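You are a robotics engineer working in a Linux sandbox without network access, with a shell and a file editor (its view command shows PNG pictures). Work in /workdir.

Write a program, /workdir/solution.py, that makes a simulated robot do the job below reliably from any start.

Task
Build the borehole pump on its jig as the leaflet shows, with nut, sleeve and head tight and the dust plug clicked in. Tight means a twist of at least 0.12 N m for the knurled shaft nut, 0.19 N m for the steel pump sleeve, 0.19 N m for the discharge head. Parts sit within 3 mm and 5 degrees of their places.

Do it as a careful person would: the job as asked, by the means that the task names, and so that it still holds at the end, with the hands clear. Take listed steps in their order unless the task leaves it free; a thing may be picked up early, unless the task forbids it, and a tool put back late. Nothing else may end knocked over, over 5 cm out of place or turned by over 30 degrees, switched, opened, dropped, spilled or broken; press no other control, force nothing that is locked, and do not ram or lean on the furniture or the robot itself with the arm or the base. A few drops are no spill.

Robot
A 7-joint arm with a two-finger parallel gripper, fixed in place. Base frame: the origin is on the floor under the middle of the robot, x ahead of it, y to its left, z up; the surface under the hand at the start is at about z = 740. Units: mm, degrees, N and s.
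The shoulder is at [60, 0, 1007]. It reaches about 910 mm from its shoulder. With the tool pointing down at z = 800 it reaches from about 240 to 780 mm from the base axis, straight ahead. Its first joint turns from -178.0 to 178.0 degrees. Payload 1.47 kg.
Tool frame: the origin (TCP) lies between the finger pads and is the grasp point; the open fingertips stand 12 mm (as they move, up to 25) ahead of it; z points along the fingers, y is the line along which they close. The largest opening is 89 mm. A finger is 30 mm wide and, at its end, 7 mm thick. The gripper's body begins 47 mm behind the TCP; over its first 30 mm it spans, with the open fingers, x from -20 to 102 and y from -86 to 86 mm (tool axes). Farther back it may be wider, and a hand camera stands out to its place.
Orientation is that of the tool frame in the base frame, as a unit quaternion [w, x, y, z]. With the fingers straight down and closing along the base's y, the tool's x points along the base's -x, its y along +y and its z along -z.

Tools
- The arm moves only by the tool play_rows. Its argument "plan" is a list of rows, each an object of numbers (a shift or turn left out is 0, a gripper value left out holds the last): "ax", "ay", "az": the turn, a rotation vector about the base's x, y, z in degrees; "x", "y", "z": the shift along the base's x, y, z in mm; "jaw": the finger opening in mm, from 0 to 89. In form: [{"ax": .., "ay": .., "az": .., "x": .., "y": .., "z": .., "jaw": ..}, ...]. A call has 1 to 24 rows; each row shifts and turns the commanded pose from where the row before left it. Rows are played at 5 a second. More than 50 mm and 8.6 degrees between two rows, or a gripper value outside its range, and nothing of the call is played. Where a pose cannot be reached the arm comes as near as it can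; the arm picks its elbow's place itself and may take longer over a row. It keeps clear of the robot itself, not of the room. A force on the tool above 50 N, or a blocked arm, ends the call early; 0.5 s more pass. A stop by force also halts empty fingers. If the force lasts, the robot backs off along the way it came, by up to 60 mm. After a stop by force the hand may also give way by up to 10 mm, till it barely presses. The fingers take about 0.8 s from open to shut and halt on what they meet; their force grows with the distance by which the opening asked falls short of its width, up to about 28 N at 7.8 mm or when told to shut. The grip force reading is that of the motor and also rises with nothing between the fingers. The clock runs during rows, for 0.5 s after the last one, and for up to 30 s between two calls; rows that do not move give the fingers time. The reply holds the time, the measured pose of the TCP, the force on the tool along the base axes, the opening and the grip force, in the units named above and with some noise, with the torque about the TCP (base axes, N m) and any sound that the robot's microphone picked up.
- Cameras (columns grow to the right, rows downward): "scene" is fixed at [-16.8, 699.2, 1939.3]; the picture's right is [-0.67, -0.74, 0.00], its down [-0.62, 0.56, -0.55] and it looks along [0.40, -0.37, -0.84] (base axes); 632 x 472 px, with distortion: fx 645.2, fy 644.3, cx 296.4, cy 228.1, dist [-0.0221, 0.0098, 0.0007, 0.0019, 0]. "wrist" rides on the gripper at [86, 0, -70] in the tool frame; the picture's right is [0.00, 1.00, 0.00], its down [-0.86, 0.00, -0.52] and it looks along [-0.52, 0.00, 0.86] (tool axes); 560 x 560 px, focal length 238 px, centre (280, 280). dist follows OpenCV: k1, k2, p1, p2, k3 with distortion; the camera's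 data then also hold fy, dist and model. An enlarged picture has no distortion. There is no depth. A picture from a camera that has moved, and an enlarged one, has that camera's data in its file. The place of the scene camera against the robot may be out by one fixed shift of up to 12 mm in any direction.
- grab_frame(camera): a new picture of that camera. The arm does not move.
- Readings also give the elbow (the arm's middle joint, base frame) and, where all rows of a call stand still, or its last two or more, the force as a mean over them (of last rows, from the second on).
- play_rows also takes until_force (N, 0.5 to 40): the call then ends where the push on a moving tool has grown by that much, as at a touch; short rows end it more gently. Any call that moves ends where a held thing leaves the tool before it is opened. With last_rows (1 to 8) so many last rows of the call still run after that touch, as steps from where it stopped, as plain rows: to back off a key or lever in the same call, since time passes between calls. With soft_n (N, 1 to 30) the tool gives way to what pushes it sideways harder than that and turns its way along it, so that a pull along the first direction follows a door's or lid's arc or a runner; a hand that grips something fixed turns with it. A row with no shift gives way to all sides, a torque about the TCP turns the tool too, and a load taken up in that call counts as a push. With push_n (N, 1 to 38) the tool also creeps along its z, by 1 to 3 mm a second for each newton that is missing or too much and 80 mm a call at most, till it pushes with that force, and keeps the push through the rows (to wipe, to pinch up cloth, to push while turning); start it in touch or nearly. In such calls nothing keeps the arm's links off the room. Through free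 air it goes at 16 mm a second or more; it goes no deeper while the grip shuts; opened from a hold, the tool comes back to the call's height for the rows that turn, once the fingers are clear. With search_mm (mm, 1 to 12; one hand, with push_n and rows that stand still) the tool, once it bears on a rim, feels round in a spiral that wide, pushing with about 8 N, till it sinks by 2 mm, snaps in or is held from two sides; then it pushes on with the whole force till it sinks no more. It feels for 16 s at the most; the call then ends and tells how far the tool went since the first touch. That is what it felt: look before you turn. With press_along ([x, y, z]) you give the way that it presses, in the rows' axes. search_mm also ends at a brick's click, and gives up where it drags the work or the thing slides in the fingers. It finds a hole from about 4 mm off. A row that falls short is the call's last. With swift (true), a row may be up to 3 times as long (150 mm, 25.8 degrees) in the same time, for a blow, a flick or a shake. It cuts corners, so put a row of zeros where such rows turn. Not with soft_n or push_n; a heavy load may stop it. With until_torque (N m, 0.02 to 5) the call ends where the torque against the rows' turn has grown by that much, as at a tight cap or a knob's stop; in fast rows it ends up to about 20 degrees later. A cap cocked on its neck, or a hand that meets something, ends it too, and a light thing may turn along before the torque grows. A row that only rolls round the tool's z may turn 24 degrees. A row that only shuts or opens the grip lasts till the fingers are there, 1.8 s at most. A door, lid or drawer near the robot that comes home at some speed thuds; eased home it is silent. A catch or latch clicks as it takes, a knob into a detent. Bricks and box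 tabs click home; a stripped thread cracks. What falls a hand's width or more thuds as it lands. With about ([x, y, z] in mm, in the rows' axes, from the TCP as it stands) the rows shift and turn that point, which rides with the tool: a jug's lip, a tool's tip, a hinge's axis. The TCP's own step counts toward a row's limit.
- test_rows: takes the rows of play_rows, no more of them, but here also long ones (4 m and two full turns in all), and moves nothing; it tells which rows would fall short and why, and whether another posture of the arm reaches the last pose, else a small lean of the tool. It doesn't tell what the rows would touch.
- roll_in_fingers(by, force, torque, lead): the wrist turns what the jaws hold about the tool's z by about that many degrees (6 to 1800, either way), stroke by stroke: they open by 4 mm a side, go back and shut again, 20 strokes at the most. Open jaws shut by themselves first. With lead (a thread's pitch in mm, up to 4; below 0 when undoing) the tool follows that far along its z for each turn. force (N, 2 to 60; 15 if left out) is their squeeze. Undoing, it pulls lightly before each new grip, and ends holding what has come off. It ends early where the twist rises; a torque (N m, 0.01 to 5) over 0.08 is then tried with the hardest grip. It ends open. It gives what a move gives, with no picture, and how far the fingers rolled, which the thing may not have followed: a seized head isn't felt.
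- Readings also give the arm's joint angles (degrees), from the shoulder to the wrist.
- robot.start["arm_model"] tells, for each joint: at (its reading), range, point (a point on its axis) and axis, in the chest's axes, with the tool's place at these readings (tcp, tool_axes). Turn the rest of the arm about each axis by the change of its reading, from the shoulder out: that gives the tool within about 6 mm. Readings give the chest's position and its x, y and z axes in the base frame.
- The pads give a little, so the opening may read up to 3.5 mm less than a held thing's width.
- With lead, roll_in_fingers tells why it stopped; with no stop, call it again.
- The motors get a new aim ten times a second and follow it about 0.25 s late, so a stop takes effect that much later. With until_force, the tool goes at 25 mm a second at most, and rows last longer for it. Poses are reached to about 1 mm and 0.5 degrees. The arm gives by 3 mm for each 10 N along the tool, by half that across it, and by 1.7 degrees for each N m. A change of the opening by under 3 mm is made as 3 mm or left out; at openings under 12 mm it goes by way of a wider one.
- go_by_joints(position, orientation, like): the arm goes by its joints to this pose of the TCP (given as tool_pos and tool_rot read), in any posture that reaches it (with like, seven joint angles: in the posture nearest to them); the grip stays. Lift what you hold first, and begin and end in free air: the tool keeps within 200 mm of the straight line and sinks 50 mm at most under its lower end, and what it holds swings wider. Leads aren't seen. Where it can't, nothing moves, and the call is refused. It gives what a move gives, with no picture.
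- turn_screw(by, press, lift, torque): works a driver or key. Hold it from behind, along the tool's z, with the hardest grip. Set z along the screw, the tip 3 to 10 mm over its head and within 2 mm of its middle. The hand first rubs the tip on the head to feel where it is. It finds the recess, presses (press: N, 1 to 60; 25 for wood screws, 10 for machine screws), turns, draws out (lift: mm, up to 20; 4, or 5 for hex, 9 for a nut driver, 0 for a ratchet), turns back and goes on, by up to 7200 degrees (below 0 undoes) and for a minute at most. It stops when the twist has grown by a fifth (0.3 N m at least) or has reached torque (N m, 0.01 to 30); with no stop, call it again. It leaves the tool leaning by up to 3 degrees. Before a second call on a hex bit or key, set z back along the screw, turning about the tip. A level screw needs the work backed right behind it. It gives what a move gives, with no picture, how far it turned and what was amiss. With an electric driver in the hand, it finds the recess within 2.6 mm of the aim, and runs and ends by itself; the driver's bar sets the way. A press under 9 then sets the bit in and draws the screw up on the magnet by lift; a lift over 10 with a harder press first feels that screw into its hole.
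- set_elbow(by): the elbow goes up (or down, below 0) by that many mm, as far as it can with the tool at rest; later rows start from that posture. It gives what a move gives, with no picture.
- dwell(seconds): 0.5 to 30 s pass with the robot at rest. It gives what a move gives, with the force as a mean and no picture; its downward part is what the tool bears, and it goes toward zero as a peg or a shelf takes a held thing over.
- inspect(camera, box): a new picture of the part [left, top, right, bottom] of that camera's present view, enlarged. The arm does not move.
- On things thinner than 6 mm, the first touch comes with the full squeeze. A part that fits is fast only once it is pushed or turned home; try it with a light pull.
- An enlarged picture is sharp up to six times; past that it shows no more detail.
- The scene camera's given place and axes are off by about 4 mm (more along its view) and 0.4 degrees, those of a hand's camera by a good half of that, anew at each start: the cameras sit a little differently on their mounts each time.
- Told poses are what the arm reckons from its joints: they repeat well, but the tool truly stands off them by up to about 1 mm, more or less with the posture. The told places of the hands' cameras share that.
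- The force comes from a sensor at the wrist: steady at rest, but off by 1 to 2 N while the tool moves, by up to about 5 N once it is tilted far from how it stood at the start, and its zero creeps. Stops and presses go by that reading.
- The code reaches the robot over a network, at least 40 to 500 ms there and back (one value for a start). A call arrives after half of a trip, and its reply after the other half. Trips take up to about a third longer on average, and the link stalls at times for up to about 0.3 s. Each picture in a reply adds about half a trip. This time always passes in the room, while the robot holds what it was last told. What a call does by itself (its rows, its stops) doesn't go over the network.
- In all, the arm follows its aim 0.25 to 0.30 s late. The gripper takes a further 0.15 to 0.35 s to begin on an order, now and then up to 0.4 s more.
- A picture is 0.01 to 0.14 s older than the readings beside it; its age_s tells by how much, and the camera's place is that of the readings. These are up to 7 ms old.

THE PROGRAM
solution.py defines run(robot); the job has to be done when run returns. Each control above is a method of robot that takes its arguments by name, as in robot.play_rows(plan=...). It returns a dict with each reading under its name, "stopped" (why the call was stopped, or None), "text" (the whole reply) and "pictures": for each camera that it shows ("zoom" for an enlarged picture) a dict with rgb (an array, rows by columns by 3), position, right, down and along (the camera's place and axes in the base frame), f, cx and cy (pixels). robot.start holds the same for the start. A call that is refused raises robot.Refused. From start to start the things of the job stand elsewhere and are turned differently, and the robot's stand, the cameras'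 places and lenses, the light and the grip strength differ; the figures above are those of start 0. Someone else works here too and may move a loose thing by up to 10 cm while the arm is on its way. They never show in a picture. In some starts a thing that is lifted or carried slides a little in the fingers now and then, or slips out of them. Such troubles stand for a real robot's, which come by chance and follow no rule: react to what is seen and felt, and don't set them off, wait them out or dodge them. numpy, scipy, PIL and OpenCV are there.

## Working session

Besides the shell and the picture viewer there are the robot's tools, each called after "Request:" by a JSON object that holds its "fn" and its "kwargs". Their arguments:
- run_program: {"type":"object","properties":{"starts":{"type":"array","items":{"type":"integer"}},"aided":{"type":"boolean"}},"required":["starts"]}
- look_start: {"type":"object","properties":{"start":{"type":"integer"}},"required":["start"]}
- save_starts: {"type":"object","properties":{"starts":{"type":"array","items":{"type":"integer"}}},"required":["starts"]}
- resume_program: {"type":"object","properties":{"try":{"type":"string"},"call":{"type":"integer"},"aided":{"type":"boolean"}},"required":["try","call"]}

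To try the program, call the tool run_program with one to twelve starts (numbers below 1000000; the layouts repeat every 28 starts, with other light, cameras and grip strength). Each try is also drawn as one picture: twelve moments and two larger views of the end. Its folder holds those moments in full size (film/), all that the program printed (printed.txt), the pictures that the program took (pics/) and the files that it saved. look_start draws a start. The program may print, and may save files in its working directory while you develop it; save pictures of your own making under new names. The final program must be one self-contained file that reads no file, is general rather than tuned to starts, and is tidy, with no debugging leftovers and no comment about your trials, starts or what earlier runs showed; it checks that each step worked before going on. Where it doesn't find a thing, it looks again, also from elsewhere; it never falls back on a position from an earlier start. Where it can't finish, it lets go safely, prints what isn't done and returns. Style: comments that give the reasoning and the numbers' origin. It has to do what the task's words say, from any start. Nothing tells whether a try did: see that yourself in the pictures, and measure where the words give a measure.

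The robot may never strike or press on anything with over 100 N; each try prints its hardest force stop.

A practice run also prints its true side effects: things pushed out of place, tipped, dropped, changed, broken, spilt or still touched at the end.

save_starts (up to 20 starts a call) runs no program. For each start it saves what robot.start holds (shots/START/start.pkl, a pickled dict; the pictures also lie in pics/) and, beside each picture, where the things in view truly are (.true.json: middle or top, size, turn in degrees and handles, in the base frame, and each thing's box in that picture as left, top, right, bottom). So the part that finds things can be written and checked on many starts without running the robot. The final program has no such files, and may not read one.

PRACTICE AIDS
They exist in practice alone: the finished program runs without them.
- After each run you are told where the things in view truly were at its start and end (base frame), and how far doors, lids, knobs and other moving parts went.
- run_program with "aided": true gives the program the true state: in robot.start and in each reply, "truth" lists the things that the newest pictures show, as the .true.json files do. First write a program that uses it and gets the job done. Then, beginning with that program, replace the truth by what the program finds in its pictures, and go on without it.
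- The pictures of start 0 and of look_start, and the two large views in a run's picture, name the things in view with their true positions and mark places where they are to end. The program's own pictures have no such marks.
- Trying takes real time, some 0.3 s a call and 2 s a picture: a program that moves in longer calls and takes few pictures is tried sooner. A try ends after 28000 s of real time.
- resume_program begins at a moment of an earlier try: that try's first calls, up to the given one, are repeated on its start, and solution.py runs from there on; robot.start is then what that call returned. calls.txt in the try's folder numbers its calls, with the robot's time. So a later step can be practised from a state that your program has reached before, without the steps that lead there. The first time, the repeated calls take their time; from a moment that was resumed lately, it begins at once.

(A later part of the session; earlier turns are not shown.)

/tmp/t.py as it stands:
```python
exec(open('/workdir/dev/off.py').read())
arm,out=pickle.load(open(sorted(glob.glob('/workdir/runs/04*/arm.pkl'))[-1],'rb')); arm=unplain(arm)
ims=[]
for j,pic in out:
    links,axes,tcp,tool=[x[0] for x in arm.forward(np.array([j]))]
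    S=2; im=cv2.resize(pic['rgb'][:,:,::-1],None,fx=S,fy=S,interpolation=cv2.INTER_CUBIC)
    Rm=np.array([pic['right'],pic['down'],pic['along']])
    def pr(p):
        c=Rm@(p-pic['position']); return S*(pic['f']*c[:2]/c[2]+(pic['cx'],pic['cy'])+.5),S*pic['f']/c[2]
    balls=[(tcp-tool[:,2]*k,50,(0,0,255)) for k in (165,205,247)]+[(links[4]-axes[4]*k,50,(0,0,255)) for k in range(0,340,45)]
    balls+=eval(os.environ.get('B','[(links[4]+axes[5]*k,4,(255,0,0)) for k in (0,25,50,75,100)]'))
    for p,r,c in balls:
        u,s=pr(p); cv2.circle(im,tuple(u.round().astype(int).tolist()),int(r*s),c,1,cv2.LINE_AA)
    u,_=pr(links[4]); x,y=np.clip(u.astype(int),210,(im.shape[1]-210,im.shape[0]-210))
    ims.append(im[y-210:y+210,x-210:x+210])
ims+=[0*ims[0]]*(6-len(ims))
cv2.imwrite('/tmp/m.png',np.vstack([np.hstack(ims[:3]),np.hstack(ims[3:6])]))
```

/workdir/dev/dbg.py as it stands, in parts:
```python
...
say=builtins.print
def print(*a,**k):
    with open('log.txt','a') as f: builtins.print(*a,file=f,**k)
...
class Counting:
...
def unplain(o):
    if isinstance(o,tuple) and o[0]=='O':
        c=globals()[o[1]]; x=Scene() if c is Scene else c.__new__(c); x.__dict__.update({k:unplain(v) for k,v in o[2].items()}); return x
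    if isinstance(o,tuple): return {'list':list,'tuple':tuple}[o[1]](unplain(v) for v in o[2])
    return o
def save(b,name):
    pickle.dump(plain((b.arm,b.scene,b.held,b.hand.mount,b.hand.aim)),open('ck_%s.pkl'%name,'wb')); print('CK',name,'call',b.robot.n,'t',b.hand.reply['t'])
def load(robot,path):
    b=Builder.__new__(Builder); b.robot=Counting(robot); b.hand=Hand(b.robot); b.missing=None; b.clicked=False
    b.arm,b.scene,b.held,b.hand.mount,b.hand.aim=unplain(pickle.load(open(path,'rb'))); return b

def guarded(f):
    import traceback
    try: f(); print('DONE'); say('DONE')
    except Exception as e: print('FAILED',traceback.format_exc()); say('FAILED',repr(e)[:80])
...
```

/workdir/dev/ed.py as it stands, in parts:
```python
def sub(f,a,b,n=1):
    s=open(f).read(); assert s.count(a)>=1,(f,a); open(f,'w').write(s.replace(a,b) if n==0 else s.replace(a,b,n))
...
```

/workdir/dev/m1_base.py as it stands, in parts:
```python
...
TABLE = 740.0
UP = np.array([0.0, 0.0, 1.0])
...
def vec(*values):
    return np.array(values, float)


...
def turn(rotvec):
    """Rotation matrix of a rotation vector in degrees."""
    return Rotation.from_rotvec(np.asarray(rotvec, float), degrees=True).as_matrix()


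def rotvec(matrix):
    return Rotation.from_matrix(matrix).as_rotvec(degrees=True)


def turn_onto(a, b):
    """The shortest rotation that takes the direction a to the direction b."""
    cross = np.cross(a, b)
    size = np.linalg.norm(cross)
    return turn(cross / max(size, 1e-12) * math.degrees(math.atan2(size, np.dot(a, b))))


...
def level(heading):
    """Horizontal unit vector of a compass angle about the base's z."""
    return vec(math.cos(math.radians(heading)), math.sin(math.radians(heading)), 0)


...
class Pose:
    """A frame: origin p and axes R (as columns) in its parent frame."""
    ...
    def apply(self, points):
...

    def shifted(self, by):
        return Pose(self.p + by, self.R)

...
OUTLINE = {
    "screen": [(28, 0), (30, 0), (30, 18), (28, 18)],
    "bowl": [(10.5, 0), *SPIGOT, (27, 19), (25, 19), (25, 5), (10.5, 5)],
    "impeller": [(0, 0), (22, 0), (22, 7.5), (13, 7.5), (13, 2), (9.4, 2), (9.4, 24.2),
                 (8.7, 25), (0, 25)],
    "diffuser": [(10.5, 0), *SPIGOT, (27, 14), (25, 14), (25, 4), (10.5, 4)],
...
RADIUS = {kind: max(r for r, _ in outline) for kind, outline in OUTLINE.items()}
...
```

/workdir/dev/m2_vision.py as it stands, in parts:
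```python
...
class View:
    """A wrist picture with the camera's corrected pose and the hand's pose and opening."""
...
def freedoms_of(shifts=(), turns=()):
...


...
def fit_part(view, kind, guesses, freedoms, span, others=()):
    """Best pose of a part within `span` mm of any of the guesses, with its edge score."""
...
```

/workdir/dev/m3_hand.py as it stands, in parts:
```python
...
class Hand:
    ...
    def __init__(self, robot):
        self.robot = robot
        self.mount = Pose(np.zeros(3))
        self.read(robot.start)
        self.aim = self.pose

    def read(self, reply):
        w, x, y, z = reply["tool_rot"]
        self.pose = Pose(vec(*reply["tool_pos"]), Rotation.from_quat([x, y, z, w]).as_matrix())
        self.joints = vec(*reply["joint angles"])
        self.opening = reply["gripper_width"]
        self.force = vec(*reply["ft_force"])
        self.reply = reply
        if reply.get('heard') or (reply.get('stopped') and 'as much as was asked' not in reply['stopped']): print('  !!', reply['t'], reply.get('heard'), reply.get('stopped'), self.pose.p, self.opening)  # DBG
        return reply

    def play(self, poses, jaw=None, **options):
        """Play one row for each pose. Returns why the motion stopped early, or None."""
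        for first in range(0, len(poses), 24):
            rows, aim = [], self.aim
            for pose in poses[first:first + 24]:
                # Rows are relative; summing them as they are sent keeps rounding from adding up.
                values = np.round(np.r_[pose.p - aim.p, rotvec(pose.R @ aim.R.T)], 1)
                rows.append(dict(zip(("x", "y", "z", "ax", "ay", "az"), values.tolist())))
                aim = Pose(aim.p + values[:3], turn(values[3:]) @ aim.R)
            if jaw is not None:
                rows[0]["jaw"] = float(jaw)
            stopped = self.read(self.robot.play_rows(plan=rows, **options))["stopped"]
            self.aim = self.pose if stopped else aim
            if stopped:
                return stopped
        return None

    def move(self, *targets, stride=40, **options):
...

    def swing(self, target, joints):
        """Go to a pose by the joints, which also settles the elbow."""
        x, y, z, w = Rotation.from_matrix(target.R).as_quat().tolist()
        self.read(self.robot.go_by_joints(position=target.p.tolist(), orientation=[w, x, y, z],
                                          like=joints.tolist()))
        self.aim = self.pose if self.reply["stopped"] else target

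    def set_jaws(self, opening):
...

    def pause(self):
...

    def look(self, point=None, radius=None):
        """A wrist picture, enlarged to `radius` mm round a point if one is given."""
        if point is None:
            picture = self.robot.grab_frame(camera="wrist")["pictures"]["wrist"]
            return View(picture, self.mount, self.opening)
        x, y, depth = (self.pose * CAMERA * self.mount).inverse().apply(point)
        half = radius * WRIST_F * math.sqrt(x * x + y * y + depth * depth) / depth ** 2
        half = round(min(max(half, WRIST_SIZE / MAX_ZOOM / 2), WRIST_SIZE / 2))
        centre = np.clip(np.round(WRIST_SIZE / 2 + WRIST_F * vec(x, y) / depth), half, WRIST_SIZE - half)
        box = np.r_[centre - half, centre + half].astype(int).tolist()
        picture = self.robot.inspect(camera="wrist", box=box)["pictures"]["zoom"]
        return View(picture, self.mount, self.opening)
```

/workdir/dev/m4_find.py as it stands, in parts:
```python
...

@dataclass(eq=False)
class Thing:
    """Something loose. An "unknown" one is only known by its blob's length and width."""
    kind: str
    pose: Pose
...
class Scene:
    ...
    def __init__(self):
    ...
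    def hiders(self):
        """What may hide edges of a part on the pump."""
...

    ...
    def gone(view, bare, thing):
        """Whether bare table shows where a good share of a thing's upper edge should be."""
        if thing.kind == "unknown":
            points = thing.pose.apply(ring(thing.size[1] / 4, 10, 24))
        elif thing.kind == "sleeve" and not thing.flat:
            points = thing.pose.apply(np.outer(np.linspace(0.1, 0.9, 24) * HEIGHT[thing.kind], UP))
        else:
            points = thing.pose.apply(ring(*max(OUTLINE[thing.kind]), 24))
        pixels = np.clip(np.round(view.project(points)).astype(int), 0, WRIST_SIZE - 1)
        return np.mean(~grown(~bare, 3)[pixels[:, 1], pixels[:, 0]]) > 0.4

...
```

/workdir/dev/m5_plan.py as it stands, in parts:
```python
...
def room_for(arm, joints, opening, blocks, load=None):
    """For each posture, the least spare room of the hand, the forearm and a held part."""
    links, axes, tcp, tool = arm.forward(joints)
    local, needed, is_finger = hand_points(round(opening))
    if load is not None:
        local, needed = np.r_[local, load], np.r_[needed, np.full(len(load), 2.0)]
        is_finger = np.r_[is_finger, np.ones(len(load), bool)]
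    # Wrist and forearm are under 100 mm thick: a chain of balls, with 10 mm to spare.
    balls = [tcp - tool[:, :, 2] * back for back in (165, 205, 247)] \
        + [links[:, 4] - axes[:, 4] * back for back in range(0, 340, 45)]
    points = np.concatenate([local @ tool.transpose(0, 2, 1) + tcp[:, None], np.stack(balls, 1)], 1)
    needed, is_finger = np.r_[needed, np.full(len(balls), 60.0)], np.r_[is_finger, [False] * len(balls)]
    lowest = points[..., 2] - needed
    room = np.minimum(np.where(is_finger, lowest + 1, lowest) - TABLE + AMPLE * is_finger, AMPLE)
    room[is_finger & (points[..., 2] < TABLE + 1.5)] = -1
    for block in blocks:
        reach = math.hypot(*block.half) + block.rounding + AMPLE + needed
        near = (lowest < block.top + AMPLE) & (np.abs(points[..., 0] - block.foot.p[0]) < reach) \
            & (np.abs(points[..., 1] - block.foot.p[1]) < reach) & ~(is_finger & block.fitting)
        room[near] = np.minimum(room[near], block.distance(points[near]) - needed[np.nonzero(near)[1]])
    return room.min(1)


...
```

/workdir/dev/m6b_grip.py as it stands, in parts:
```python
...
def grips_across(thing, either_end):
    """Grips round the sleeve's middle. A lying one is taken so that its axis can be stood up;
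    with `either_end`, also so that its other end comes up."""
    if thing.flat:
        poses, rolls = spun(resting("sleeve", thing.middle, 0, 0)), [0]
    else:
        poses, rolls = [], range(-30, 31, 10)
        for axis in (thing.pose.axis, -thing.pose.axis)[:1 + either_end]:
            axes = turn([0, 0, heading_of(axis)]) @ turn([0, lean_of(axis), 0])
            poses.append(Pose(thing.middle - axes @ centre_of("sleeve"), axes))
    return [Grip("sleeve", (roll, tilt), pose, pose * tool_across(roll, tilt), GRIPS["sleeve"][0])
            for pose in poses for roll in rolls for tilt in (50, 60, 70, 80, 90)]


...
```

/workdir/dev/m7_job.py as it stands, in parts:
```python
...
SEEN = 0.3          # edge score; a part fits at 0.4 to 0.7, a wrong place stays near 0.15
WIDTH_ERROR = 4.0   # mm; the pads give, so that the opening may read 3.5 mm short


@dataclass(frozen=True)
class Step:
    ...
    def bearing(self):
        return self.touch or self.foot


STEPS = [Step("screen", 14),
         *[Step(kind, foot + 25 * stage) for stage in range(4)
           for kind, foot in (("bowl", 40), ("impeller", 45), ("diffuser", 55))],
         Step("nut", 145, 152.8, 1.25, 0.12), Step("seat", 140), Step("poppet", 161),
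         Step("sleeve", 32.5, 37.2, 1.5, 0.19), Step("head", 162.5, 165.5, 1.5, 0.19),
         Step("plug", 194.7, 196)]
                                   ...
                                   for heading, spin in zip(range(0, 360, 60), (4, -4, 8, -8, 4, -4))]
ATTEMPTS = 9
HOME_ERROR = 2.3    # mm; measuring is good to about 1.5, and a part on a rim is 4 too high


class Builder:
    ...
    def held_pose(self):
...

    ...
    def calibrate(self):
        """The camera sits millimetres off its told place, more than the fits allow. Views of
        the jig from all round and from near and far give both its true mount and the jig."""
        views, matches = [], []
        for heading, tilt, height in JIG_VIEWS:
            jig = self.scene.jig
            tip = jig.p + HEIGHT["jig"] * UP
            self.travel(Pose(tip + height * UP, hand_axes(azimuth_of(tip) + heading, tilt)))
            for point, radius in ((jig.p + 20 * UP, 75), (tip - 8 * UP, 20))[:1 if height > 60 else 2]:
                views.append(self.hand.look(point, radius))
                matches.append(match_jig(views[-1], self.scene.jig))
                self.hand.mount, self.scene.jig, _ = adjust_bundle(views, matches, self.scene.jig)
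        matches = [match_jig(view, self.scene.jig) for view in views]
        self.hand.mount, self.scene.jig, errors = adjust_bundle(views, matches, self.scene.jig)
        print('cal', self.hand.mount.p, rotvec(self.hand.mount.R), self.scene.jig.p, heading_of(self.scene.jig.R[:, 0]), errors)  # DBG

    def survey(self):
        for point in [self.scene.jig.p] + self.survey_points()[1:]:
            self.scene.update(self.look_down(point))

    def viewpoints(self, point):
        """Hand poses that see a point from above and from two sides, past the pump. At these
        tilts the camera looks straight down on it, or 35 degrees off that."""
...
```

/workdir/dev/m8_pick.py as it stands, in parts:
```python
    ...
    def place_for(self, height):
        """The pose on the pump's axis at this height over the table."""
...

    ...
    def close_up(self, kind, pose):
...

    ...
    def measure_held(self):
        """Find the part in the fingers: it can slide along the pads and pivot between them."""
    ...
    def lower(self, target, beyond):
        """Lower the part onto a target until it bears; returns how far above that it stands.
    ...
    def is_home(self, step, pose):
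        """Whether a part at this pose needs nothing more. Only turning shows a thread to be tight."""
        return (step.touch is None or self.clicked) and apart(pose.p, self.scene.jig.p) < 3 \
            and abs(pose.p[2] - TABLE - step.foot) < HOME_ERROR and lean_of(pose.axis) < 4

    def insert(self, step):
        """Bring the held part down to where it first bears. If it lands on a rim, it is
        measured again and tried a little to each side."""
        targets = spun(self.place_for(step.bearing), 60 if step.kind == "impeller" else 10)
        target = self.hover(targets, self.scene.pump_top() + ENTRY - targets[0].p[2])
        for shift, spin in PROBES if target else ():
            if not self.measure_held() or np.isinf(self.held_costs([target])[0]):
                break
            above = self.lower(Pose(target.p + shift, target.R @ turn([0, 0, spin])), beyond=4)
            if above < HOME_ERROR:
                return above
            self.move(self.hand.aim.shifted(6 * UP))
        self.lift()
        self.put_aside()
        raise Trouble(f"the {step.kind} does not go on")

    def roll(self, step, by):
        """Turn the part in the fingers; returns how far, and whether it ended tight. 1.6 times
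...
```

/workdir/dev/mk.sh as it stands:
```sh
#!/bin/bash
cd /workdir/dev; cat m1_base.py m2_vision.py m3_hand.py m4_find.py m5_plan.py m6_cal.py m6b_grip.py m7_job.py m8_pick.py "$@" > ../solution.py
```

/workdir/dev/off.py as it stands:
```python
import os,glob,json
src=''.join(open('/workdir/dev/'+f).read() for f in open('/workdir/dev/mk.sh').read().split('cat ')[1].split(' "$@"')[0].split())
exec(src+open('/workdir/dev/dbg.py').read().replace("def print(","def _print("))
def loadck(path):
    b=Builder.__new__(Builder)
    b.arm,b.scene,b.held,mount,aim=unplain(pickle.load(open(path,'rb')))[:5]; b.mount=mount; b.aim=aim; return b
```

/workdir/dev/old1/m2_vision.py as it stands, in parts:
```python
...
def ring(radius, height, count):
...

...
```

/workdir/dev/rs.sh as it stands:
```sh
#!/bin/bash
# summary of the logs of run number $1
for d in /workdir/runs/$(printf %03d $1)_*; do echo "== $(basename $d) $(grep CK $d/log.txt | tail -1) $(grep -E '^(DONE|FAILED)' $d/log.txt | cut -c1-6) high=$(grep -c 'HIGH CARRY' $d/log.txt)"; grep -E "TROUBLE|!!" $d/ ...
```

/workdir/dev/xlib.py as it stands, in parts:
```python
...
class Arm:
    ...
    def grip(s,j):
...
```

View /tmp/m.png

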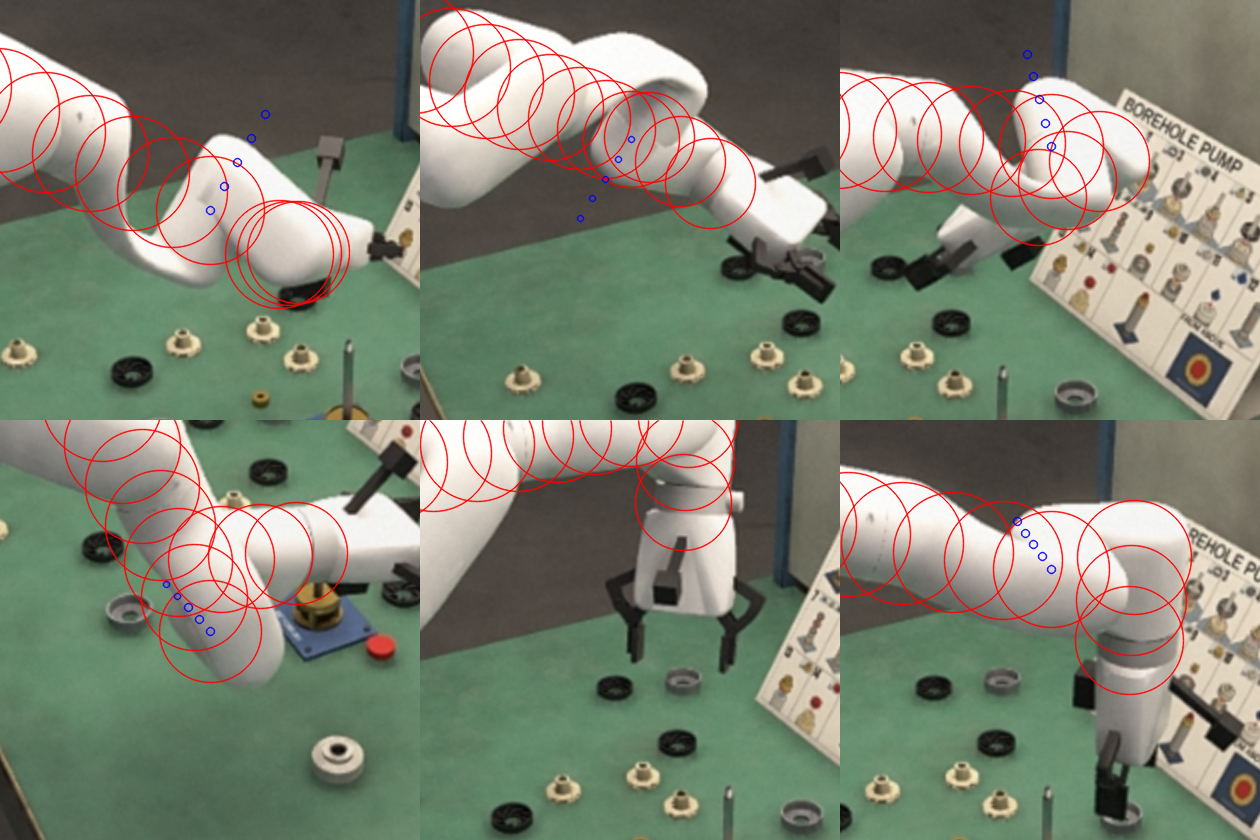

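```bash
cd /tmp; B="[(links[4]-axes[4]*k-axes[5]*s,50,(255,0,0)) for k,s in ((0,55),(45,55),(90,40),(135,15))]+[(links[4]+axes[5]*40,50,(0,200,0)),(tcp-tool[:,2]*247+axes[5]*15,50,(0,200,0))]" python3 t.py
```

```text
(no output)
```

View /tmp/m.png

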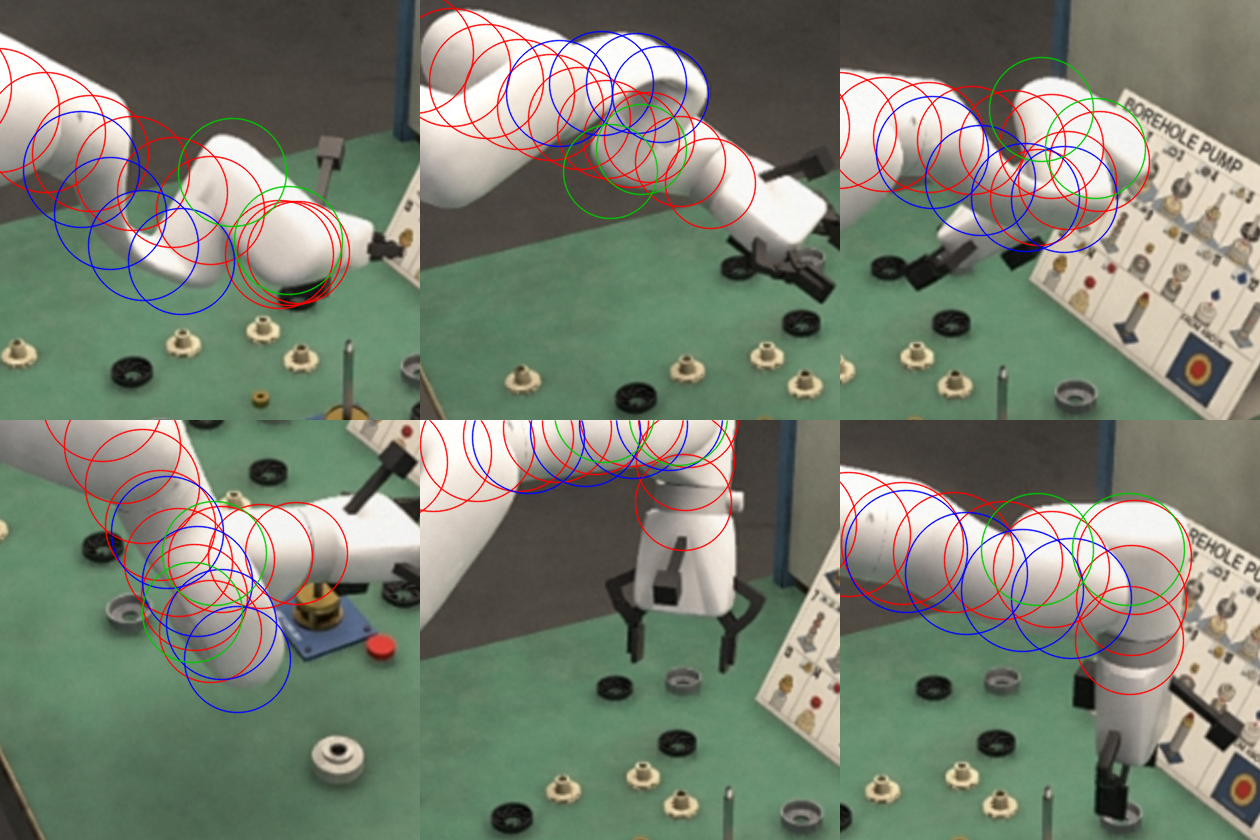

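```bash
cd /workdir; grep -h -B3 " carry " runs/038_*/log.txt | grep -E "pick|carry" | awk -F'[][]' '/pick/{p=$0} /carry/{n=split($2,a," "); m=0; for(i=1;i<=n;i++){v=a[i]<0?-a[i]:a[i]; if(v+0>m)m=v+0}; if(m>30) print p, $0}' | sed -E 's/ +/ /g'; cat dev/m6_cal.py; sed -n 1,40p dev/m2_vision.py
```

```text
 pick diffuser [724.4 460.29 740. ] 0 (35,) [-25. 0. -35.] carry 28 [ 57. 5. -60. 1. 14. -6. -9.]
 pick bowl [764.12 491.05 740. ] 0 (47,) [-15. 0. -47.] carry 30 [ 72. 30. -84. 4. 49. -20. -32.]
 pick sleeve [ 632.31 -373.46 770. ] 90 (-10, 60) [ 97. -10. 30.] carry 19 [-25. 8. 36. 2. -27. -14. 12.]
 pick diffuser [688.3 511.62 740. ] 0 (35,) [ 21. 0. -35.] carry 37 [-37. 1. 39. 1. -6. -3. 4.]
# --------------------------------------------------------------------------------------
# Calibrating the wrist camera on the jig
# --------------------------------------------------------------------------------------

def match_jig(view, jig):
    """Model points of the jig with the picture's edge (pixel, normal, weight) for each."""
    edges = visible_edges(view, "jig", jig)
    _, points, tangents = edges
    pose, _ = slide_to_edges([edges], jig, np.eye(3)[:2], 5)
    # Any rigid change may be needed to lie on the picture; the bundle decides what it means.
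    freedoms = freedoms_of(shifts=np.eye(3) * 2, turns=np.diag([0.5, 0.5, 1.0]))
    pose = refine([edges], pose, freedoms, float(points[:, 2].mean()))
    pixels, normals = edge_normals(view, pose.apply(points), tangents @ pose.R.T)
    found, weight = nearest_edges(*edge_strength(view, pixels, normals, 5), np.zeros(len(points)), 1.3)
    return points, pixels + normals * found[:, None], normals, weight


def jig_pose(terms):
    return Pose(terms[:3], turn([0, 0, terms[3]]))


def adjust_bundle(views, matches, jig):
    """The camera mount and the jig's pose that explain all views best, and the error in mm."""
    def misfits(terms):
        mount, pose = mount_pose(terms[:6]), jig_pose(terms[6:])
        for view, (points, pixels, normals, weight) in zip(views, matches):
            view.camera = view.told * mount
            world = pose.apply(points)
            size = np.linalg.norm(world - view.camera.p, axis=1) / view.f
            yield np.sum((view.project(world) - pixels) * normals, 1) * size, weight / (weight.sum() + 20)

    def residuals(terms):
        # A view counts like a dozen independent edges good to 0.3 mm, the arm's own error.
        # The priors are the mount's stated errors and the table's height.
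        priors = np.r_[terms[:3] / (2.5, 2.5, 5), terms[3:6] / 0.5, (terms[8] - TABLE) / 1.5]
        return np.concatenate([miss * np.sqrt(12 * share) / 0.3 for miss, share in misfits(terms)]
                              + [priors])

    terms = least_squares(residuals, np.r_[np.zeros(6), jig.p, heading_of(jig.R[:, 0])]).x
    errors = [math.sqrt(np.sum(miss ** 2 * share)) for miss, share in misfits(terms)]
    return mount_pose(terms[:6]), jig_pose(terms[6:]), np.array(errors)


# --------------------------------------------------------------------------------------
# Pictures
# --------------------------------------------------------------------------------------

CAMERA_TILT = 31.2      # the wrist camera looks across the tool's z by this angle
CAMERA = Pose(vec(86, 0, -70), turn([0, -CAMERA_TILT, 0]) @ turn([0, 0, 90]))
WRIST_F, WRIST_SIZE, MAX_ZOOM = 238.4, 560, 6


def mount_pose(error):
    """The camera's true frame in its told one, from three shifts and three turns."""
    return Pose(np.asarray(error[:3], float), turn(error[3:6]))


class View:
    """A wrist picture with the camera's corrected pose and the hand's pose and opening."""

    def __init__(self, picture, mount, opening):
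        u, _, vt = np.linalg.svd(np.column_stack([picture[k] for k in ("right", "down", "along")]))
        self.told = Pose(np.array(picture["position"], float), u @ vt)
        self.camera = self.told * mount
        self.tool = self.told * CAMERA.inverse()
        self.opening = opening
        self.take(picture["rgb"], picture["f"], vec(picture["cx"], picture["cy"]))

    def take(self, rgb, f, centre):
        self.rgb, self.f, self.centre = rgb, f, centre - 0.5
        # The square root evens out the edge contrast of dark and bright parts.
        self.soft = cv2.GaussianBlur(np.sqrt(rgb.astype(np.float32) / 255), (0, 0), 1.0)

    def coarse(self, scale=0.4):
        """A smaller copy, in which a fit finds its edges from farther off."""
        small = copy.copy(self)
        small.take(cv2.resize(self.rgb, None, fx=scale, fy=scale, interpolation=cv2.INTER_AREA),
                   self.f * scale, (self.centre + 0.5) * scale)
        return small

    def project(self, points):
        local = (np.asarray(points) - self.camera.p) @ self.camera.R
        return self.centre + self.f * local[..., :2] / np.maximum(local[..., 2:], 1e-3)
```

```bash
cd /workdir/dev; python3 - <<'EOF'
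from ed import *
sub('m5_plan.py','''    # Wrist and forearm are under 100 mm thick: a chain of balls, with 10 mm to spare.
    balls = [tcp - tool[:, :, 2] * back for back in (165, 205, 247)] \\
        + [links[:, 4] - axes[:, 4] * back for back in range(0, 340, 45)]
    points = np.concatenate([local @ tool.transpose(0, 2, 1) + tcp[:, None], np.stack(balls, 1)], 1)
    needed, is_finger = np.r_[needed, np.full(len(balls), 60.0)], np.r_[is_finger, [False] * len(balls)]
''','''    wrist = [tcp - tool[:, :, 2] * back for back in WRIST_BALLS]
    forearm = [links[:, 4] - axes[:, 4] * back + axes[:, 5] * aside for back, aside in FOREARM_BALLS]
    points = np.concatenate([local @ tool.transpose(0, 2, 1) + tcp[:, None], np.stack(wrist + forearm, 1)], 1)
    # The forearm gets more to spare, because the arm picks its own elbow while rows play.
    needed = np.r_[needed, [BALL + 10] * len(wrist), [BALL + 22] * len(forearm)]
    is_finger = np.r_[is_finger, [False] * len(wrist + forearm)]
''')
sub('m5_plan.py','''

@dataclass
class Block:''','''# Balls that enclose the arm's outline: along the tool's axis behind the TCP, and (back, aside)
# from the sixth joint, round which the forearm curves out to one side.
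BALL = 50.0
WRIST_BALLS = (165, 205, 247)
FOREARM_BALLS = [(0, 35), (0, -45), (45, -50), (90, -40), (135, -15), (180, 0), (225, 0), (270, 0), (315, 0)]


@dataclass
class Block:''')
sub('m6b_grip.py','for tilt in (50, 60, 70, 80, 90)]','for tilt in (60, 70, 80, 90)]')
sub('m6b_grip.py','''    with `either_end`, also so that its other end comes up."""''','''    with `either_end`, also so that its other end comes up. Tilted under 60 degrees from that
    axis, the palm would meet the sleeve's end."""''')
sub('m4_find.py','''            points = thing.pose.apply(ring(*max(OUTLINE[thing.kind]), 24))
''','''            points = max((thing.pose.apply(ring(radius, height, 24)) for radius, height in OUTLINE[thing.kind]
                          if radius == RADIUS[thing.kind]), key=lambda rim: rim[:, 2].mean())
''')
sub('m2_vision.py','def __init__(self, picture, mount, opening):','def __init__(self, picture, datum, mount, opening):')
sub('m2_vision.py','Pose(np.array(picture["position"], float), u @ vt)','Pose(vec(*picture["position"]) - datum, u @ vt)')
sub('m3_hand.py','''        self.mount = Pose(np.zeros(3))
''','''        self.mount = Pose(np.zeros(3))      # the camera's true frame in its told one
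        self.datum = np.zeros(3)            # told places less true ones
''')
sub('m3_hand.py','Pose(vec(*reply["tool_pos"]), Rot','Pose(vec(*reply["tool_pos"]) - self.datum, Rot')
sub('m3_hand.py','''self.robot.go_by_joints(position=target.p.tolist(), orientation=[w, x, y, z],
                                          like=joints.tolist()))''','''self.robot.go_by_joints(position=(target.p + self.datum).tolist(),
                                          orientation=[w, x, y, z], like=joints.tolist()))''')
sub('m3_hand.py','''    def play(self, poses''','''    def shift_datum(self, error):
        self.datum = self.datum + error
        self.pose, self.aim = self.pose.shifted(-error), self.aim.shifted(-error)

    def play(self, poses''')
sub('m3_hand.py','''    def look(self, point=None, radius=None):
        """A wrist picture, enlarged to `radius` mm round a point if one is given."""
        if point is None:
            picture = self.robot.grab_frame(camera="wrist")["pictures"]["wrist"]
            return View(picture, self.mount, self.opening)
''','''    def look(self, point, radius):
        """A wrist picture, enlarged to `radius` mm round a point."""
''')
sub('m3_hand.py','return View(picture, self.mount, self.opening)','return View(picture, self.datum, self.mount, self.opening)')
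sub('m7_job.py','''errors)  # DBG

    def survey''','''errors)  # DBG
        # The jig stands on the table, so its height shows how far the arm's own heights are
        # off. From above they read half a millimetre lower than with the hand down at work.
        error = (self.scene.jig.p[2] + 0.5 - TABLE) * UP
        self.hand.shift_datum(error)
        self.scene.jig = self.scene.jig.shifted(-error)

    def survey''')
sub('m7_job.py','''        return self.touch or self.foot
''','''        return self.touch or self.foot

    @property
    def slack(self):
        """How far off its height the part may be measured. Those without a spigot have no rim
        to land on just above their place, and so need no fine limit."""
        return HOME_ERROR + (self.kind in ("screen", "impeller", "poppet"))
''')
sub('m7_job.py','''ATTEMPTS = 9
HOME_ERROR = 2.3    # mm; measuring is good to about 1.5, and a part on a rim is 4 too high
''','''ATTEMPTS = 12
''')
sub('m7_job.py','''may read 3.5 mm short
''','''may read 3.5 mm short
HOME_ERROR = 2.3    # mm; measuring is good to about 1.5, and a spigot on a rim is 4 too high
''')
sub('m8_pick.py','abs(pose.p[2] - TABLE - step.foot) < HOME_ERROR','abs(pose.p[2] - TABLE - step.foot) < step.slack')
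sub('m8_pick.py','if above < HOME_ERROR:','if above < step.slack:')
sub('dbg.py','b.hand.mount,b.hand.aim)),open','b.hand.mount,b.hand.aim,b.hand.datum)),open')
sub('dbg.py',"b.arm,b.scene,b.held,b.hand.mount,b.hand.aim=unplain(pickle.load(open(path,'rb'))); return b","c=unplain(pickle.load(open(path,'rb'))); b.arm,b.scene,b.held,b.hand.mount=c[:4]\n    if len(c)>5: b.hand.shift_datum(c[5])\n    b.hand.aim=c[4]; return b")
EOF
sed -n 612,620p ../runs/038_start56/calls.txt | tr '\n' ';'
cat > pr.py <<'EOF'
def run(robot):
    b=load(robot,'/workdir/runs/038_start56/ck_16.pkl'); h=b.hand; h.aim=h.pose
    step=STEPS[16]
    say(h.pose.p-b.scene.jig.p, rotvec(turn_onto(-UP,h.pose.axis)), h.force, h.reply['wrist_torque'])
    h.set_jaws(70); h.pause(); say(h.force, h.reply['wrist_torque'])
    v=b.close_up('sleeve',b.place_for(step.touch))
    pose,score=fit_part(v,'sleeve',[b.place_for(step.touch)],freedoms_of(shifts=np.eye(3)*2,turns=np.eye(3)[:2]),3,b.scene.hiders())
    say(pose.p-b.place_for(step.touch).p,rotvec(turn_onto(UP,pose.axis)),score)
    h.move(Pose(vec(*b.scene.jig.p[:2],h.aim.p[2]),turn_onto(h.aim.axis,-UP)@h.aim.R))
    say(b.roll(step,1800))
EOF
./mk.sh dbg.py pr.py
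```

```text
612 1060.2 s inspect;613 1061.4 s play_rows;614 1066.8 s play_rows;615 1068.6 s play_rows;616 1070.9 s play_rows;617 1072.5 s dwell;618 1084.8 s roll_in_fingers;619 1125.1 s roll_in_fingers;620 1127.1 s play_rows;
```

Request:
{"fn": "resume_program", "kwargs": {"try": "038_start56", "call": 617}}

```text
start 56: the program crashed; ended at 1088 s after 6 calls; force stops 0; side effects: none; picture: runs/041_start56/film.png
truly, at the start (base frame, mm): suction screen middle [641.0, -86.0, 749.0], turned 12.0 degrees; stage bowl middle [539.0, 143.0, 749.0], turned 110.0 degrees; stage impeller middle [651.0, 136.0, 752.0], turned 145.0 degrees; stage diffuser middle [536.0, 293.0, 747.0], turned -172.0 degrees; stage bowl middle [679.0, 2.0, 749.0], turned 63.0 degrees; stage impeller middle [397.0, 104.0, 752.0], turned 120.0 degrees; stage diffuser middle [508.0, -16.0, 747.0], turned 105.0 degrees; stage bowl middle [741.0, 195.0, 749.0], turned 15.0 degrees; stage impeller middle [615.0, 410.0, 752.0], turned 96.0 degrees; stage diffuser middle [628.0, 321.0, 747.0], turned -120.0 degrees; stage bowl middle [338.0, 415.0, 749.0], turned -48.0 degrees; stage impeller middle [473.0, 456.0, 752.0], turned 129.0 degrees; stage diffuser middle [724.0, 461.0, 747.0], turned 170.0 degrees; valve seat middle [456.0, -270.0, 755.0], turned -155.0 degrees; valve poppet middle [751.0, 51.0, 752.0], turned 150.0 degrees; knurled shaft nut middle [674.0, -247.0, 746.0], turned -115.0 degrees
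truly, at the end (base frame, mm): suction screen middle [595.0, 50.0, 763.0], turned 31.0 degrees; stage bowl middle [595.0, 50.0, 789.0], turned 93.0 degrees; stage diffuser middle [595.0, 50.0, 827.0], turned 166.0 degrees; stage bowl middle [594.0, 50.0, 839.0], turned 72.0 degrees; stage diffuser middle [596.0, 49.0, 802.0], turned 117.0 degrees; stage bowl middle [595.0, 49.0, 814.0], turned -13.0 degrees; stage diffuser middle [594.0, 50.0, 852.0], turned -140.0 degrees; stage bowl middle [595.0, 51.0, 864.0], turned -95.0 degrees; stage diffuser middle [595.0, 51.0, 877.0], turned 108.0 degrees; valve seat middle [595.0, 52.0, 894.0], turned -108.0 degrees; valve poppet middle [595.0, 52.0, 913.0], turned 157.0 degrees; steel pump sleeve middle [441.0, 232.0, 770.0], turned 59.0 degrees; discharge head middle [412.0, -88.0, 759.0], turned -42.0 degrees; red dust plug middle [630.0, -412.0, 748.0], turned -66.0 degrees; leaflet middle [919.0, 291.0, 873.0], turned -88.0 degrees
[ -0.2    1.38 209.63] [0. 0. 0.] [-0.2  0.2  0.2] [-0.07, -0.04, -0.01]
[-0.1  0.6  0. ] [-0.13, -0.02, 0.0]
[-5.46  0.01 -5.3 ] [ 0.33 -1.9   0.  ] 0.27398428320884705
Traceback (most recent call last):
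  File "solution.py", line 2109, in run
    say(b.roll(step,1800))
        ~~~~~~^^^^^^^^^^^
  File "solution.py", line 1915, in roll
    raise Trouble(f"the fingers came off the {step.kind}")
<run_path>.Trouble: the fingers came off the sleeve
```

```bash
cd /workdir/dev; cat > pr.py <<'EOF'
class Probe(Builder):
    def screw(self, step):
        if step.kind!='sleeve': return super().screw(step)
        h=self.hand; rng=np.random.default_rng(1)
        for i in range(20):
            if i:
                h.move(h.aim.shifted(6*UP)); self.measure_held()
                t=self.held_pose(); tilt=[0,0.5,1.0,0,0.5][i//4]; d=level(rng.uniform(0,360))
                target=Pose(self.place_for(step.touch).p+(i>=12)*1.2*level(rng.uniform(0,360)),turn(tilt*d)@turn_onto(t.axis,UP)@t.R)
                above=self.lower(target,beyond=4)
            else: above=tilt=0
            grip,self.held=self.held,None
            f=h.force.copy(); tq=h.reply['wrist_torque']
            if i%2:
                h.set_jaws(68); h.move(Pose(vec(*self.scene.jig.p[:2],h.aim.p[2]),turn_onto(h.aim.axis,-UP)@h.aim.R))
            r=self.roll(step,200)
            print('PROBE',i,'settle' if i%2 else 'plain',tilt,round(above,1),f,tq,r)
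            self.roll(step,-(r[0]+200)); h.set_jaws(0)
            self.held=replace(grip,tool=h.pose,part=h.pose*grip.in_hand)
        raise SystemError
def run(robot):
    guarded(Probe(Counting(robot)).build)
EOF
./mk.sh dbg.py pr.py
```

```text
(no output)
```

Request:
{"fn": "run_program", "kwargs": {"starts": [56,59]}}

```text
start 56: the program ran to its end; ended at 2649 s after 842 calls; force stops 0; side effects: bh sleeve is still touched; picture: runs/042_start56/film.png
truly, at the start (base frame, mm): suction screen middle [641.0, -86.0, 749.0], turned 12.0 degrees; stage bowl middle [539.0, 143.0, 749.0], turned 110.0 degrees; stage impeller middle [651.0, 136.0, 752.0], turned 145.0 degrees; stage diffuser middle [536.0, 293.0, 747.0], turned -172.0 degrees; stage bowl middle [679.0, 2.0, 749.0], turned 63.0 degrees; stage impeller middle [397.0, 104.0, 752.0], turned 120.0 degrees; stage diffuser middle [508.0, -16.0, 747.0], turned 105.0 degrees; stage bowl middle [741.0, 195.0, 749.0], turned 15.0 degrees; stage impeller middle [615.0, 410.0, 752.0], turned 96.0 degrees; stage diffuser middle [628.0, 321.0, 747.0], turned -120.0 degrees; stage bowl middle [338.0, 415.0, 749.0], turned -48.0 degrees; stage impeller middle [473.0, 456.0, 752.0], turned 129.0 degrees; stage diffuser middle [724.0, 461.0, 747.0], turned 170.0 degrees; valve seat middle [456.0, -270.0, 755.0], turned -155.0 degrees; valve poppet middle [751.0, 51.0, 752.0], turned 150.0 degrees; knurled shaft nut middle [674.0, -247.0, 746.0], turned -115.0 degrees
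truly, at the end (base frame, mm): suction screen middle [596.0, 50.0, 763.0], turned -118.0 degrees; valve seat middle [595.0, 50.0, 894.0], turned -101.0 degrees; valve poppet middle [595.0, 50.0, 913.0], turned 163.0 degrees; steel pump sleeve middle [595.0, 50.0, 844.0], turned 10.0 degrees; discharge head middle [412.0, -88.0, 759.0], turned -42.0 degrees; red dust plug middle [630.0, -412.0, 748.0], turned -66.0 degrees; leaflet middle [919.0, 291.0, 873.0], turned -88.0 degrees
FAILED SystemError()

start 59: the program ran to its end; ended at 3758 s after 1107 calls; force stops 0; side effects: bh sleeve is still touched; picture: runs/042_start59/film.png
truly, at the start (base frame, mm): suction screen middle [501.0, 0.0, 749.0], turned -2.0 degrees; stage bowl middle [676.0, 267.0, 749.0], turned 93.0 degrees; stage impeller middle [763.0, 48.0, 752.0], turned 113.0 degrees; stage diffuser middle [673.0, 381.0, 747.0], turned -91.0 degrees; stage bowl middle [314.0, 504.0, 749.0], turned -124.0 degrees; stage impeller middle [454.0, 297.0, 752.0], turned 132.0 degrees; stage diffuser middle [488.0, 142.0, 747.0], turned 166.0 degrees; stage bowl middle [420.0, 382.0, 749.0], turned 29.0 degrees; stage impeller middle [615.0, 493.0, 752.0], turned -135.0 degrees; stage diffuser middle [585.0, 268.0, 747.0], turned -37.0 degrees; stage bowl middle [697.0, 548.0, 749.0], turned 89.0 degrees; stage impeller middle [505.0, 642.0, 752.0], turned 120.0 degrees; stage diffuser middle [593.0, 398.0, 747.0], turned 120.0 degrees; valve seat middle [610.0, -52.0, 755.0], turned -3.0 degrees; valve poppet middle [458.0, 224.0, 752.0], turned -74.0 degrees; knurled shaft nut middle [704.0, 172.0, 746.0], turned -112.0 degrees
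truly, at the end (base frame, mm): suction screen middle [595.0, 150.0, 763.0], turned -2.0 degrees; valve seat middle [595.0, 150.0, 894.0], turned 46.0 degrees; valve poppet middle [595.0, 149.0, 913.0], turned -56.0 degrees; steel pump sleeve middle [595.0, 150.0, 844.0], turned -82.0 degrees; discharge head middle [428.0, -111.0, 759.0], turned 42.0 degrees; red dust plug middle [747.0, -57.0, 748.0], turned -56.0 degrees; leaflet middle [888.0, 367.0, 873.0], turned -95.0 degrees
FAILED SystemError()
```

```bash
cd /workdir; dev/rs.sh 42 100 5; grep -h PROBE runs/042_*/log.txt | sed -E 's/ +/ /g; s/PROBE //'
```

```text
== 042_start56 CK 16 call 422 t 787.7 FAILED high=0
  !! 1423.0 None the grip shut on nothing [596.1   49.1  934.13] 27.7
TROUBLE 566 the fingers came off the sleeve
TROUBLE 604 the sleeve was upside down
    raise SystemError
SystemError

== 042_start59 CK 16 call 455 t 842.2 FAILED high=0
TROUBLE 295 the move ended early: stopped in row 12: the force on the tool changed by as much as was
  !! 870.8 thud None [ 608.1  -116.    820.98] 67.7
TROUBLE 526 the sleeve was upside down
  !! 1014.9 None stopped in row 4: the held thing left the tool; the commanded pose is now the measu
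TROUBLE 562 the sleeve slipped out of the fingers
    raise SystemError
SystemError

0 plain 0 0 [ 1. -2.3 1.5] [-0.25, -0.03, -0.01] (200.0, False)
1 settle 0 -4.6 [ 0.3 0.7 -0.8] [-0.13, -0.04, 0.01] (200.0, False)
2 plain 0 -2.7 [0.6 3.1 1. ] [-0.1, 0.03, 0.01] (200.0, False)
3 settle 0 -4.3 [-0.2 1.4 -0.6] [-0.1, -0.23, 0.03] (200.0, False)
4 plain 0.5 -3.9 [ 0.8 2.8 -0.6] [-0.04, -0.11, -0.01] (200.0, False)
5 settle 0.5 -4.7 [-0.9 0.5 -2. ] [-0.1, -0.05, 0.0] (200.0, False)
6 plain 0.5 -4.4 [ 0.2 2.4 -2.3] [0.04, -0.15, 0.01] (200.0, False)
7 settle 0.5 -0.8 [-7.4 0.1 0.2] [0.0, 0.03, 0.01] (200.0, False)
8 plain 1.0 -0.7 [-10.7 -0.9 1.5] [0.05, 0.08, -0.01] (200.0, False)
9 settle 1.0 -2.6 [-2.4 1. -2.6] [-0.16, -0.02, -0.01] (200.0, False)
10 plain 1.0 -1.1 [-2.6 1.2 -1.8] [-0.08, -0.06, 0.0] (200.0, False)
0 plain 0 0 [ 2.8 -0.6 -2.5] [-0.05, -0.05, 0.0] (200.0, False)
1 settle 0 0.5 [ 2.3 0.7 -0.2] [-0.01, -0.17, 0.0] (200.0, False)
2 plain 0 0.4 [ 3.1 2.1 -0.3] [-0.02, -0.12, -0.02] (200.0, False)
3 settle 0 0.5 [0.6 2.7 0.4] [-0.02, -0.04, 0.0] (200.0, False)
4 plain 0.5 0.3 [0.6 2.9 0. ] [-0.07, -0.05, 0.01] (200.0, False)
5 settle 0.5 0.3 [-0.6 0.2 0.5] [-0.03, -0.03, 0.02] (200.0, False)
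6 plain 0.5 0.8 [0.9 2.4 0.1] [0.02, -0.08, 0.03] (200.0, False)
7 settle 0.5 3.7 [-3.4 0.6 -1. ] [-0.01, -0.02, 0.01] (200.0, False)
8 plain 1.0 4.0 [-7. -0.1 0.3] [0.0, 0.05, 0.02] (200.0, False)
9 settle 1.0 0.3 [-0.4 0.9 0.1] [-0.08, 0.05, 0.03] (200.0, False)
10 plain 1.0 2.7 [-0.4 0.8 -3.6] [-0.14, -0.02, 0.03] (200.0, False)
11 settle 1.0 0.9 [3.5 1.2 0.2] [0.0, 0.0, 0.0] (200.0, False)
12 plain 0 0.6 [-3. 2.1 -0.4] [-0.05, -0.05, 0.01] (200.0, False)
13 settle 0 0.2 [-1.9 3.1 -0.9] [-0.02, 0.07, -0.01] (200.0, False)
14 plain 0 0.3 [-0.4 0.7 0.6] [-0.13, -0.01, 0.01] (200.0, False)
15 settle 0 1.9 [-4.7 1.6 -4.8] [0.03, -0.09, 0.0] (200.0, False)
16 plain 0.5 3.7 [-5.9 -1.1 0.5] [-0.07, -0.01, 0.02] (200.0, False)
17 settle 0.5 0.1 [-1. 0.4 0.4] [-0.06, -0.05, 0.01] (200.0, False)
18 plain 0.5 0.5 [ 1.6 -0.6 0.6] [-0.04, -0.1, 0.02] (200.0, False)
19 settle 0.5 0.6 [ 3.1 2.2 -0.7] [-0.23, -0.24, 0.01] (200.0, False)
0 plain 0 0 [ 0.3 0.2 -2.9] [-0.15, 0.02, 0.02] (200.0, False)
1 settle 0 0.3 [ 3. 0.8 -0.4] [-0.04, -0.04, 0.01] (200.0, False)
2 plain 0 0.2 [ 2.7 1.1 -0.4] [-0.03, 0.01, 0.0] (200.0, False)
3 settle 0 0.2 [ 2.3 1.1 -0.6] [0.01, -0.01, 0.01] (200.0, False)
4 plain 0.5 0.2 [ 0.5 0.1 -0.5] [0.04, 0.11, 0.01] (200.0, False)
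5 settle 0.5 4.1 [-0.1 0.1 -0.4] [-0.01, 0.01, 0.0] (200.0, False)
6 plain 0.5 0.0 [ 0.9 0.2 -0.4] [-0.06, 0.15, 0.02] (200.0, False)
7 settle 0.5 1.4 [-2.1 -0.5 -4.8] [0.04, 0.19, 0.0] (200.0, False)
8 plain 1.0 4.5 [-5.7 -1.6 -1. ] [0.08, 0.22, -0.02] (200.0, False)
9 settle 1.0 0.4 [ 0.7 0.1 -0.4] [-0.03, 0.16, 0.01] (200.0, False)
10 plain 1.0 2.8 [-3.1 0.6 -1.3] [0.03, 0.15, 0.01] (200.0, False)
11 settle 1.0 0.8 [ 4.6 2. -2.1] [0.13, 0.06, 0.04] (200.0, False)
12 plain 0 0.3 [ 0.2 0.1 -0.6] [0.02, 0.13, 0.0] (200.0, False)
13 settle 0 0.4 [ 1.2 2.7 -1.1] [0.07, 0.05, 0.0] (200.0, False)
14 plain 0 -0.0 [ 0. 0. -0.2] [0.0, 0.09, 0.01] (200.0, False)
15 settle 0 0.0 [-3.5 1.7 0. ] [-0.03, 0.07, 0.0] (200.0, False)
16 plain 0.5 -0.0 [-2.9 -2. -0.7] [0.01, 0.19, 0.04] (200.0, False)
17 settle 0.5 0.1 [-0.1 0.4 0. ] [-0.07, 0.08, 0.01] (200.0, False)
18 plain 0.5 0.4 [ 1.3 0.5 -0.3] [0.05, 0.05, 0.0] (200.0, False)
0 plain 0 0 [ 3.3 0.9 -3.7] [0.01, 0.14, -0.02] (200.0, False)
1 settle 0 0.4 [ 3.3 0.5 -0.4] [0.07, 0.06, 0.0] (200.0, False)
2 plain 0 0.2 [ 2.6 0.8 -0.2] [0.01, 0.09, -0.01] (200.0, False)
3 settle 0 0.3 [-0.3 1.5 0.4] [0.03, 0.11, -0.04] (200.0, False)
4 plain 0.5 0.3 [0.3 2.4 0.2] [0.02, 0.18, 0.0] (200.0, False)
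5 settle 0.5 11.9 [ 0.1 0.1 -3.2] [-0.02, 0.16, -0.01] (200.0, False)
6 plain 0.5 0.1 [3.2 0.8 0. ] [0.02, 0.12, 0.0] (200.0, False)
7 settle 0.5 0.3 [0.5 0.2 0.4] [-0.03, 0.14, -0.01] (200.0, False)
8 plain 1.0 0.5 [-2.6 -0.9 0.5] [-0.06, 0.15, -0.01] (200.0, False)
9 settle 1.0 2.7 [-1.9 3.3 -4.3] [-0.03, 0.15, -0.01] (200.0, False)
0 plain 0 0 [ 4. 1.3 -3. ] [-0.02, 0.16, 0.02] (200.0, False)
1 settle 0 -0.0 [3.4 0.8 0.2] [0.07, 0.09, 0.0] (200.0, False)
2 plain 0 -0.1 [ 2.6 2.3 -0.2] [0.01, 0.15, 0.02] (200.0, False)
3 settle 0 0.4 [1.5 1.2 0.2] [-0.03, 0.2, 0.01] (200.0, False)
4 plain 0.5 0.0 [2.7 2.4 0.4] [0.04, 0.17, 0.0] (200.0, False)
5 settle 0.5 -0.2 [0.8 0.4 0.3] [-0.05, 0.17, 0.0] (200.0, False)
6 plain 0.5 -0.4 [1.7 0.6 0.3] [-0.05, 0.28, 0.0] (200.0, False)
7 settle 0.5 0.0 [-3.7 0.6 -4.6] [0.03, 0.15, 0.0] (200.0, False)
8 plain 1.0 1.7 [-3.6 -0.8 -2.3] [-0.07, 0.41, 0.0] (200.0, False)
9 settle 1.0 3.8 [-2.5 0.6 -0.7] [-0.27, 0.18, -0.02] (200.0, False)
10 plain 1.0 0.1 [1.3 0.8 0. ] [-0.11, 0.22, -0.01] (200.0, False)
11 settle 1.0 1.2 [ 7.4 2.1 -1.2] [-0.01, 0.22, 0.01] (200.0, False)
12 plain 0 0.4 [ 0.5 2.7 -0.5] [0.01, 0.32, -0.02] (200.0, False)
13 settle 0 0.1 [ 0.2 2.7 -0.8] [0.04, 0.33, 0.0] (200.0, False)
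14 plain 0 0.0 [ 1.5 0.1 -0.2] [-0.01, 0.25, -0.01] (200.0, False)
15 settle 0 0.5 [-1.5 0.8 0.4] [-0.07, 0.43, -0.01] (200.0, False)
16 plain 0.5 2.8 [-1.4 -0.4 -2.5] [-0.01, 0.26, -0.04] (200.0, False)
17 settle 0.5 0.5 [1.2 0.5 0. ] [-0.06, 0.22, 0.0] (200.0, False)
18 plain 0.5 0.1 [3.1 1. 0. ] [-0.02, 0.2, -0.01] (200.0, False)
19 settle 0.5 0.5 [ 4.2 2.6 -0.6] [-0.04, 0.18, 0.01] (200.0, False)
```

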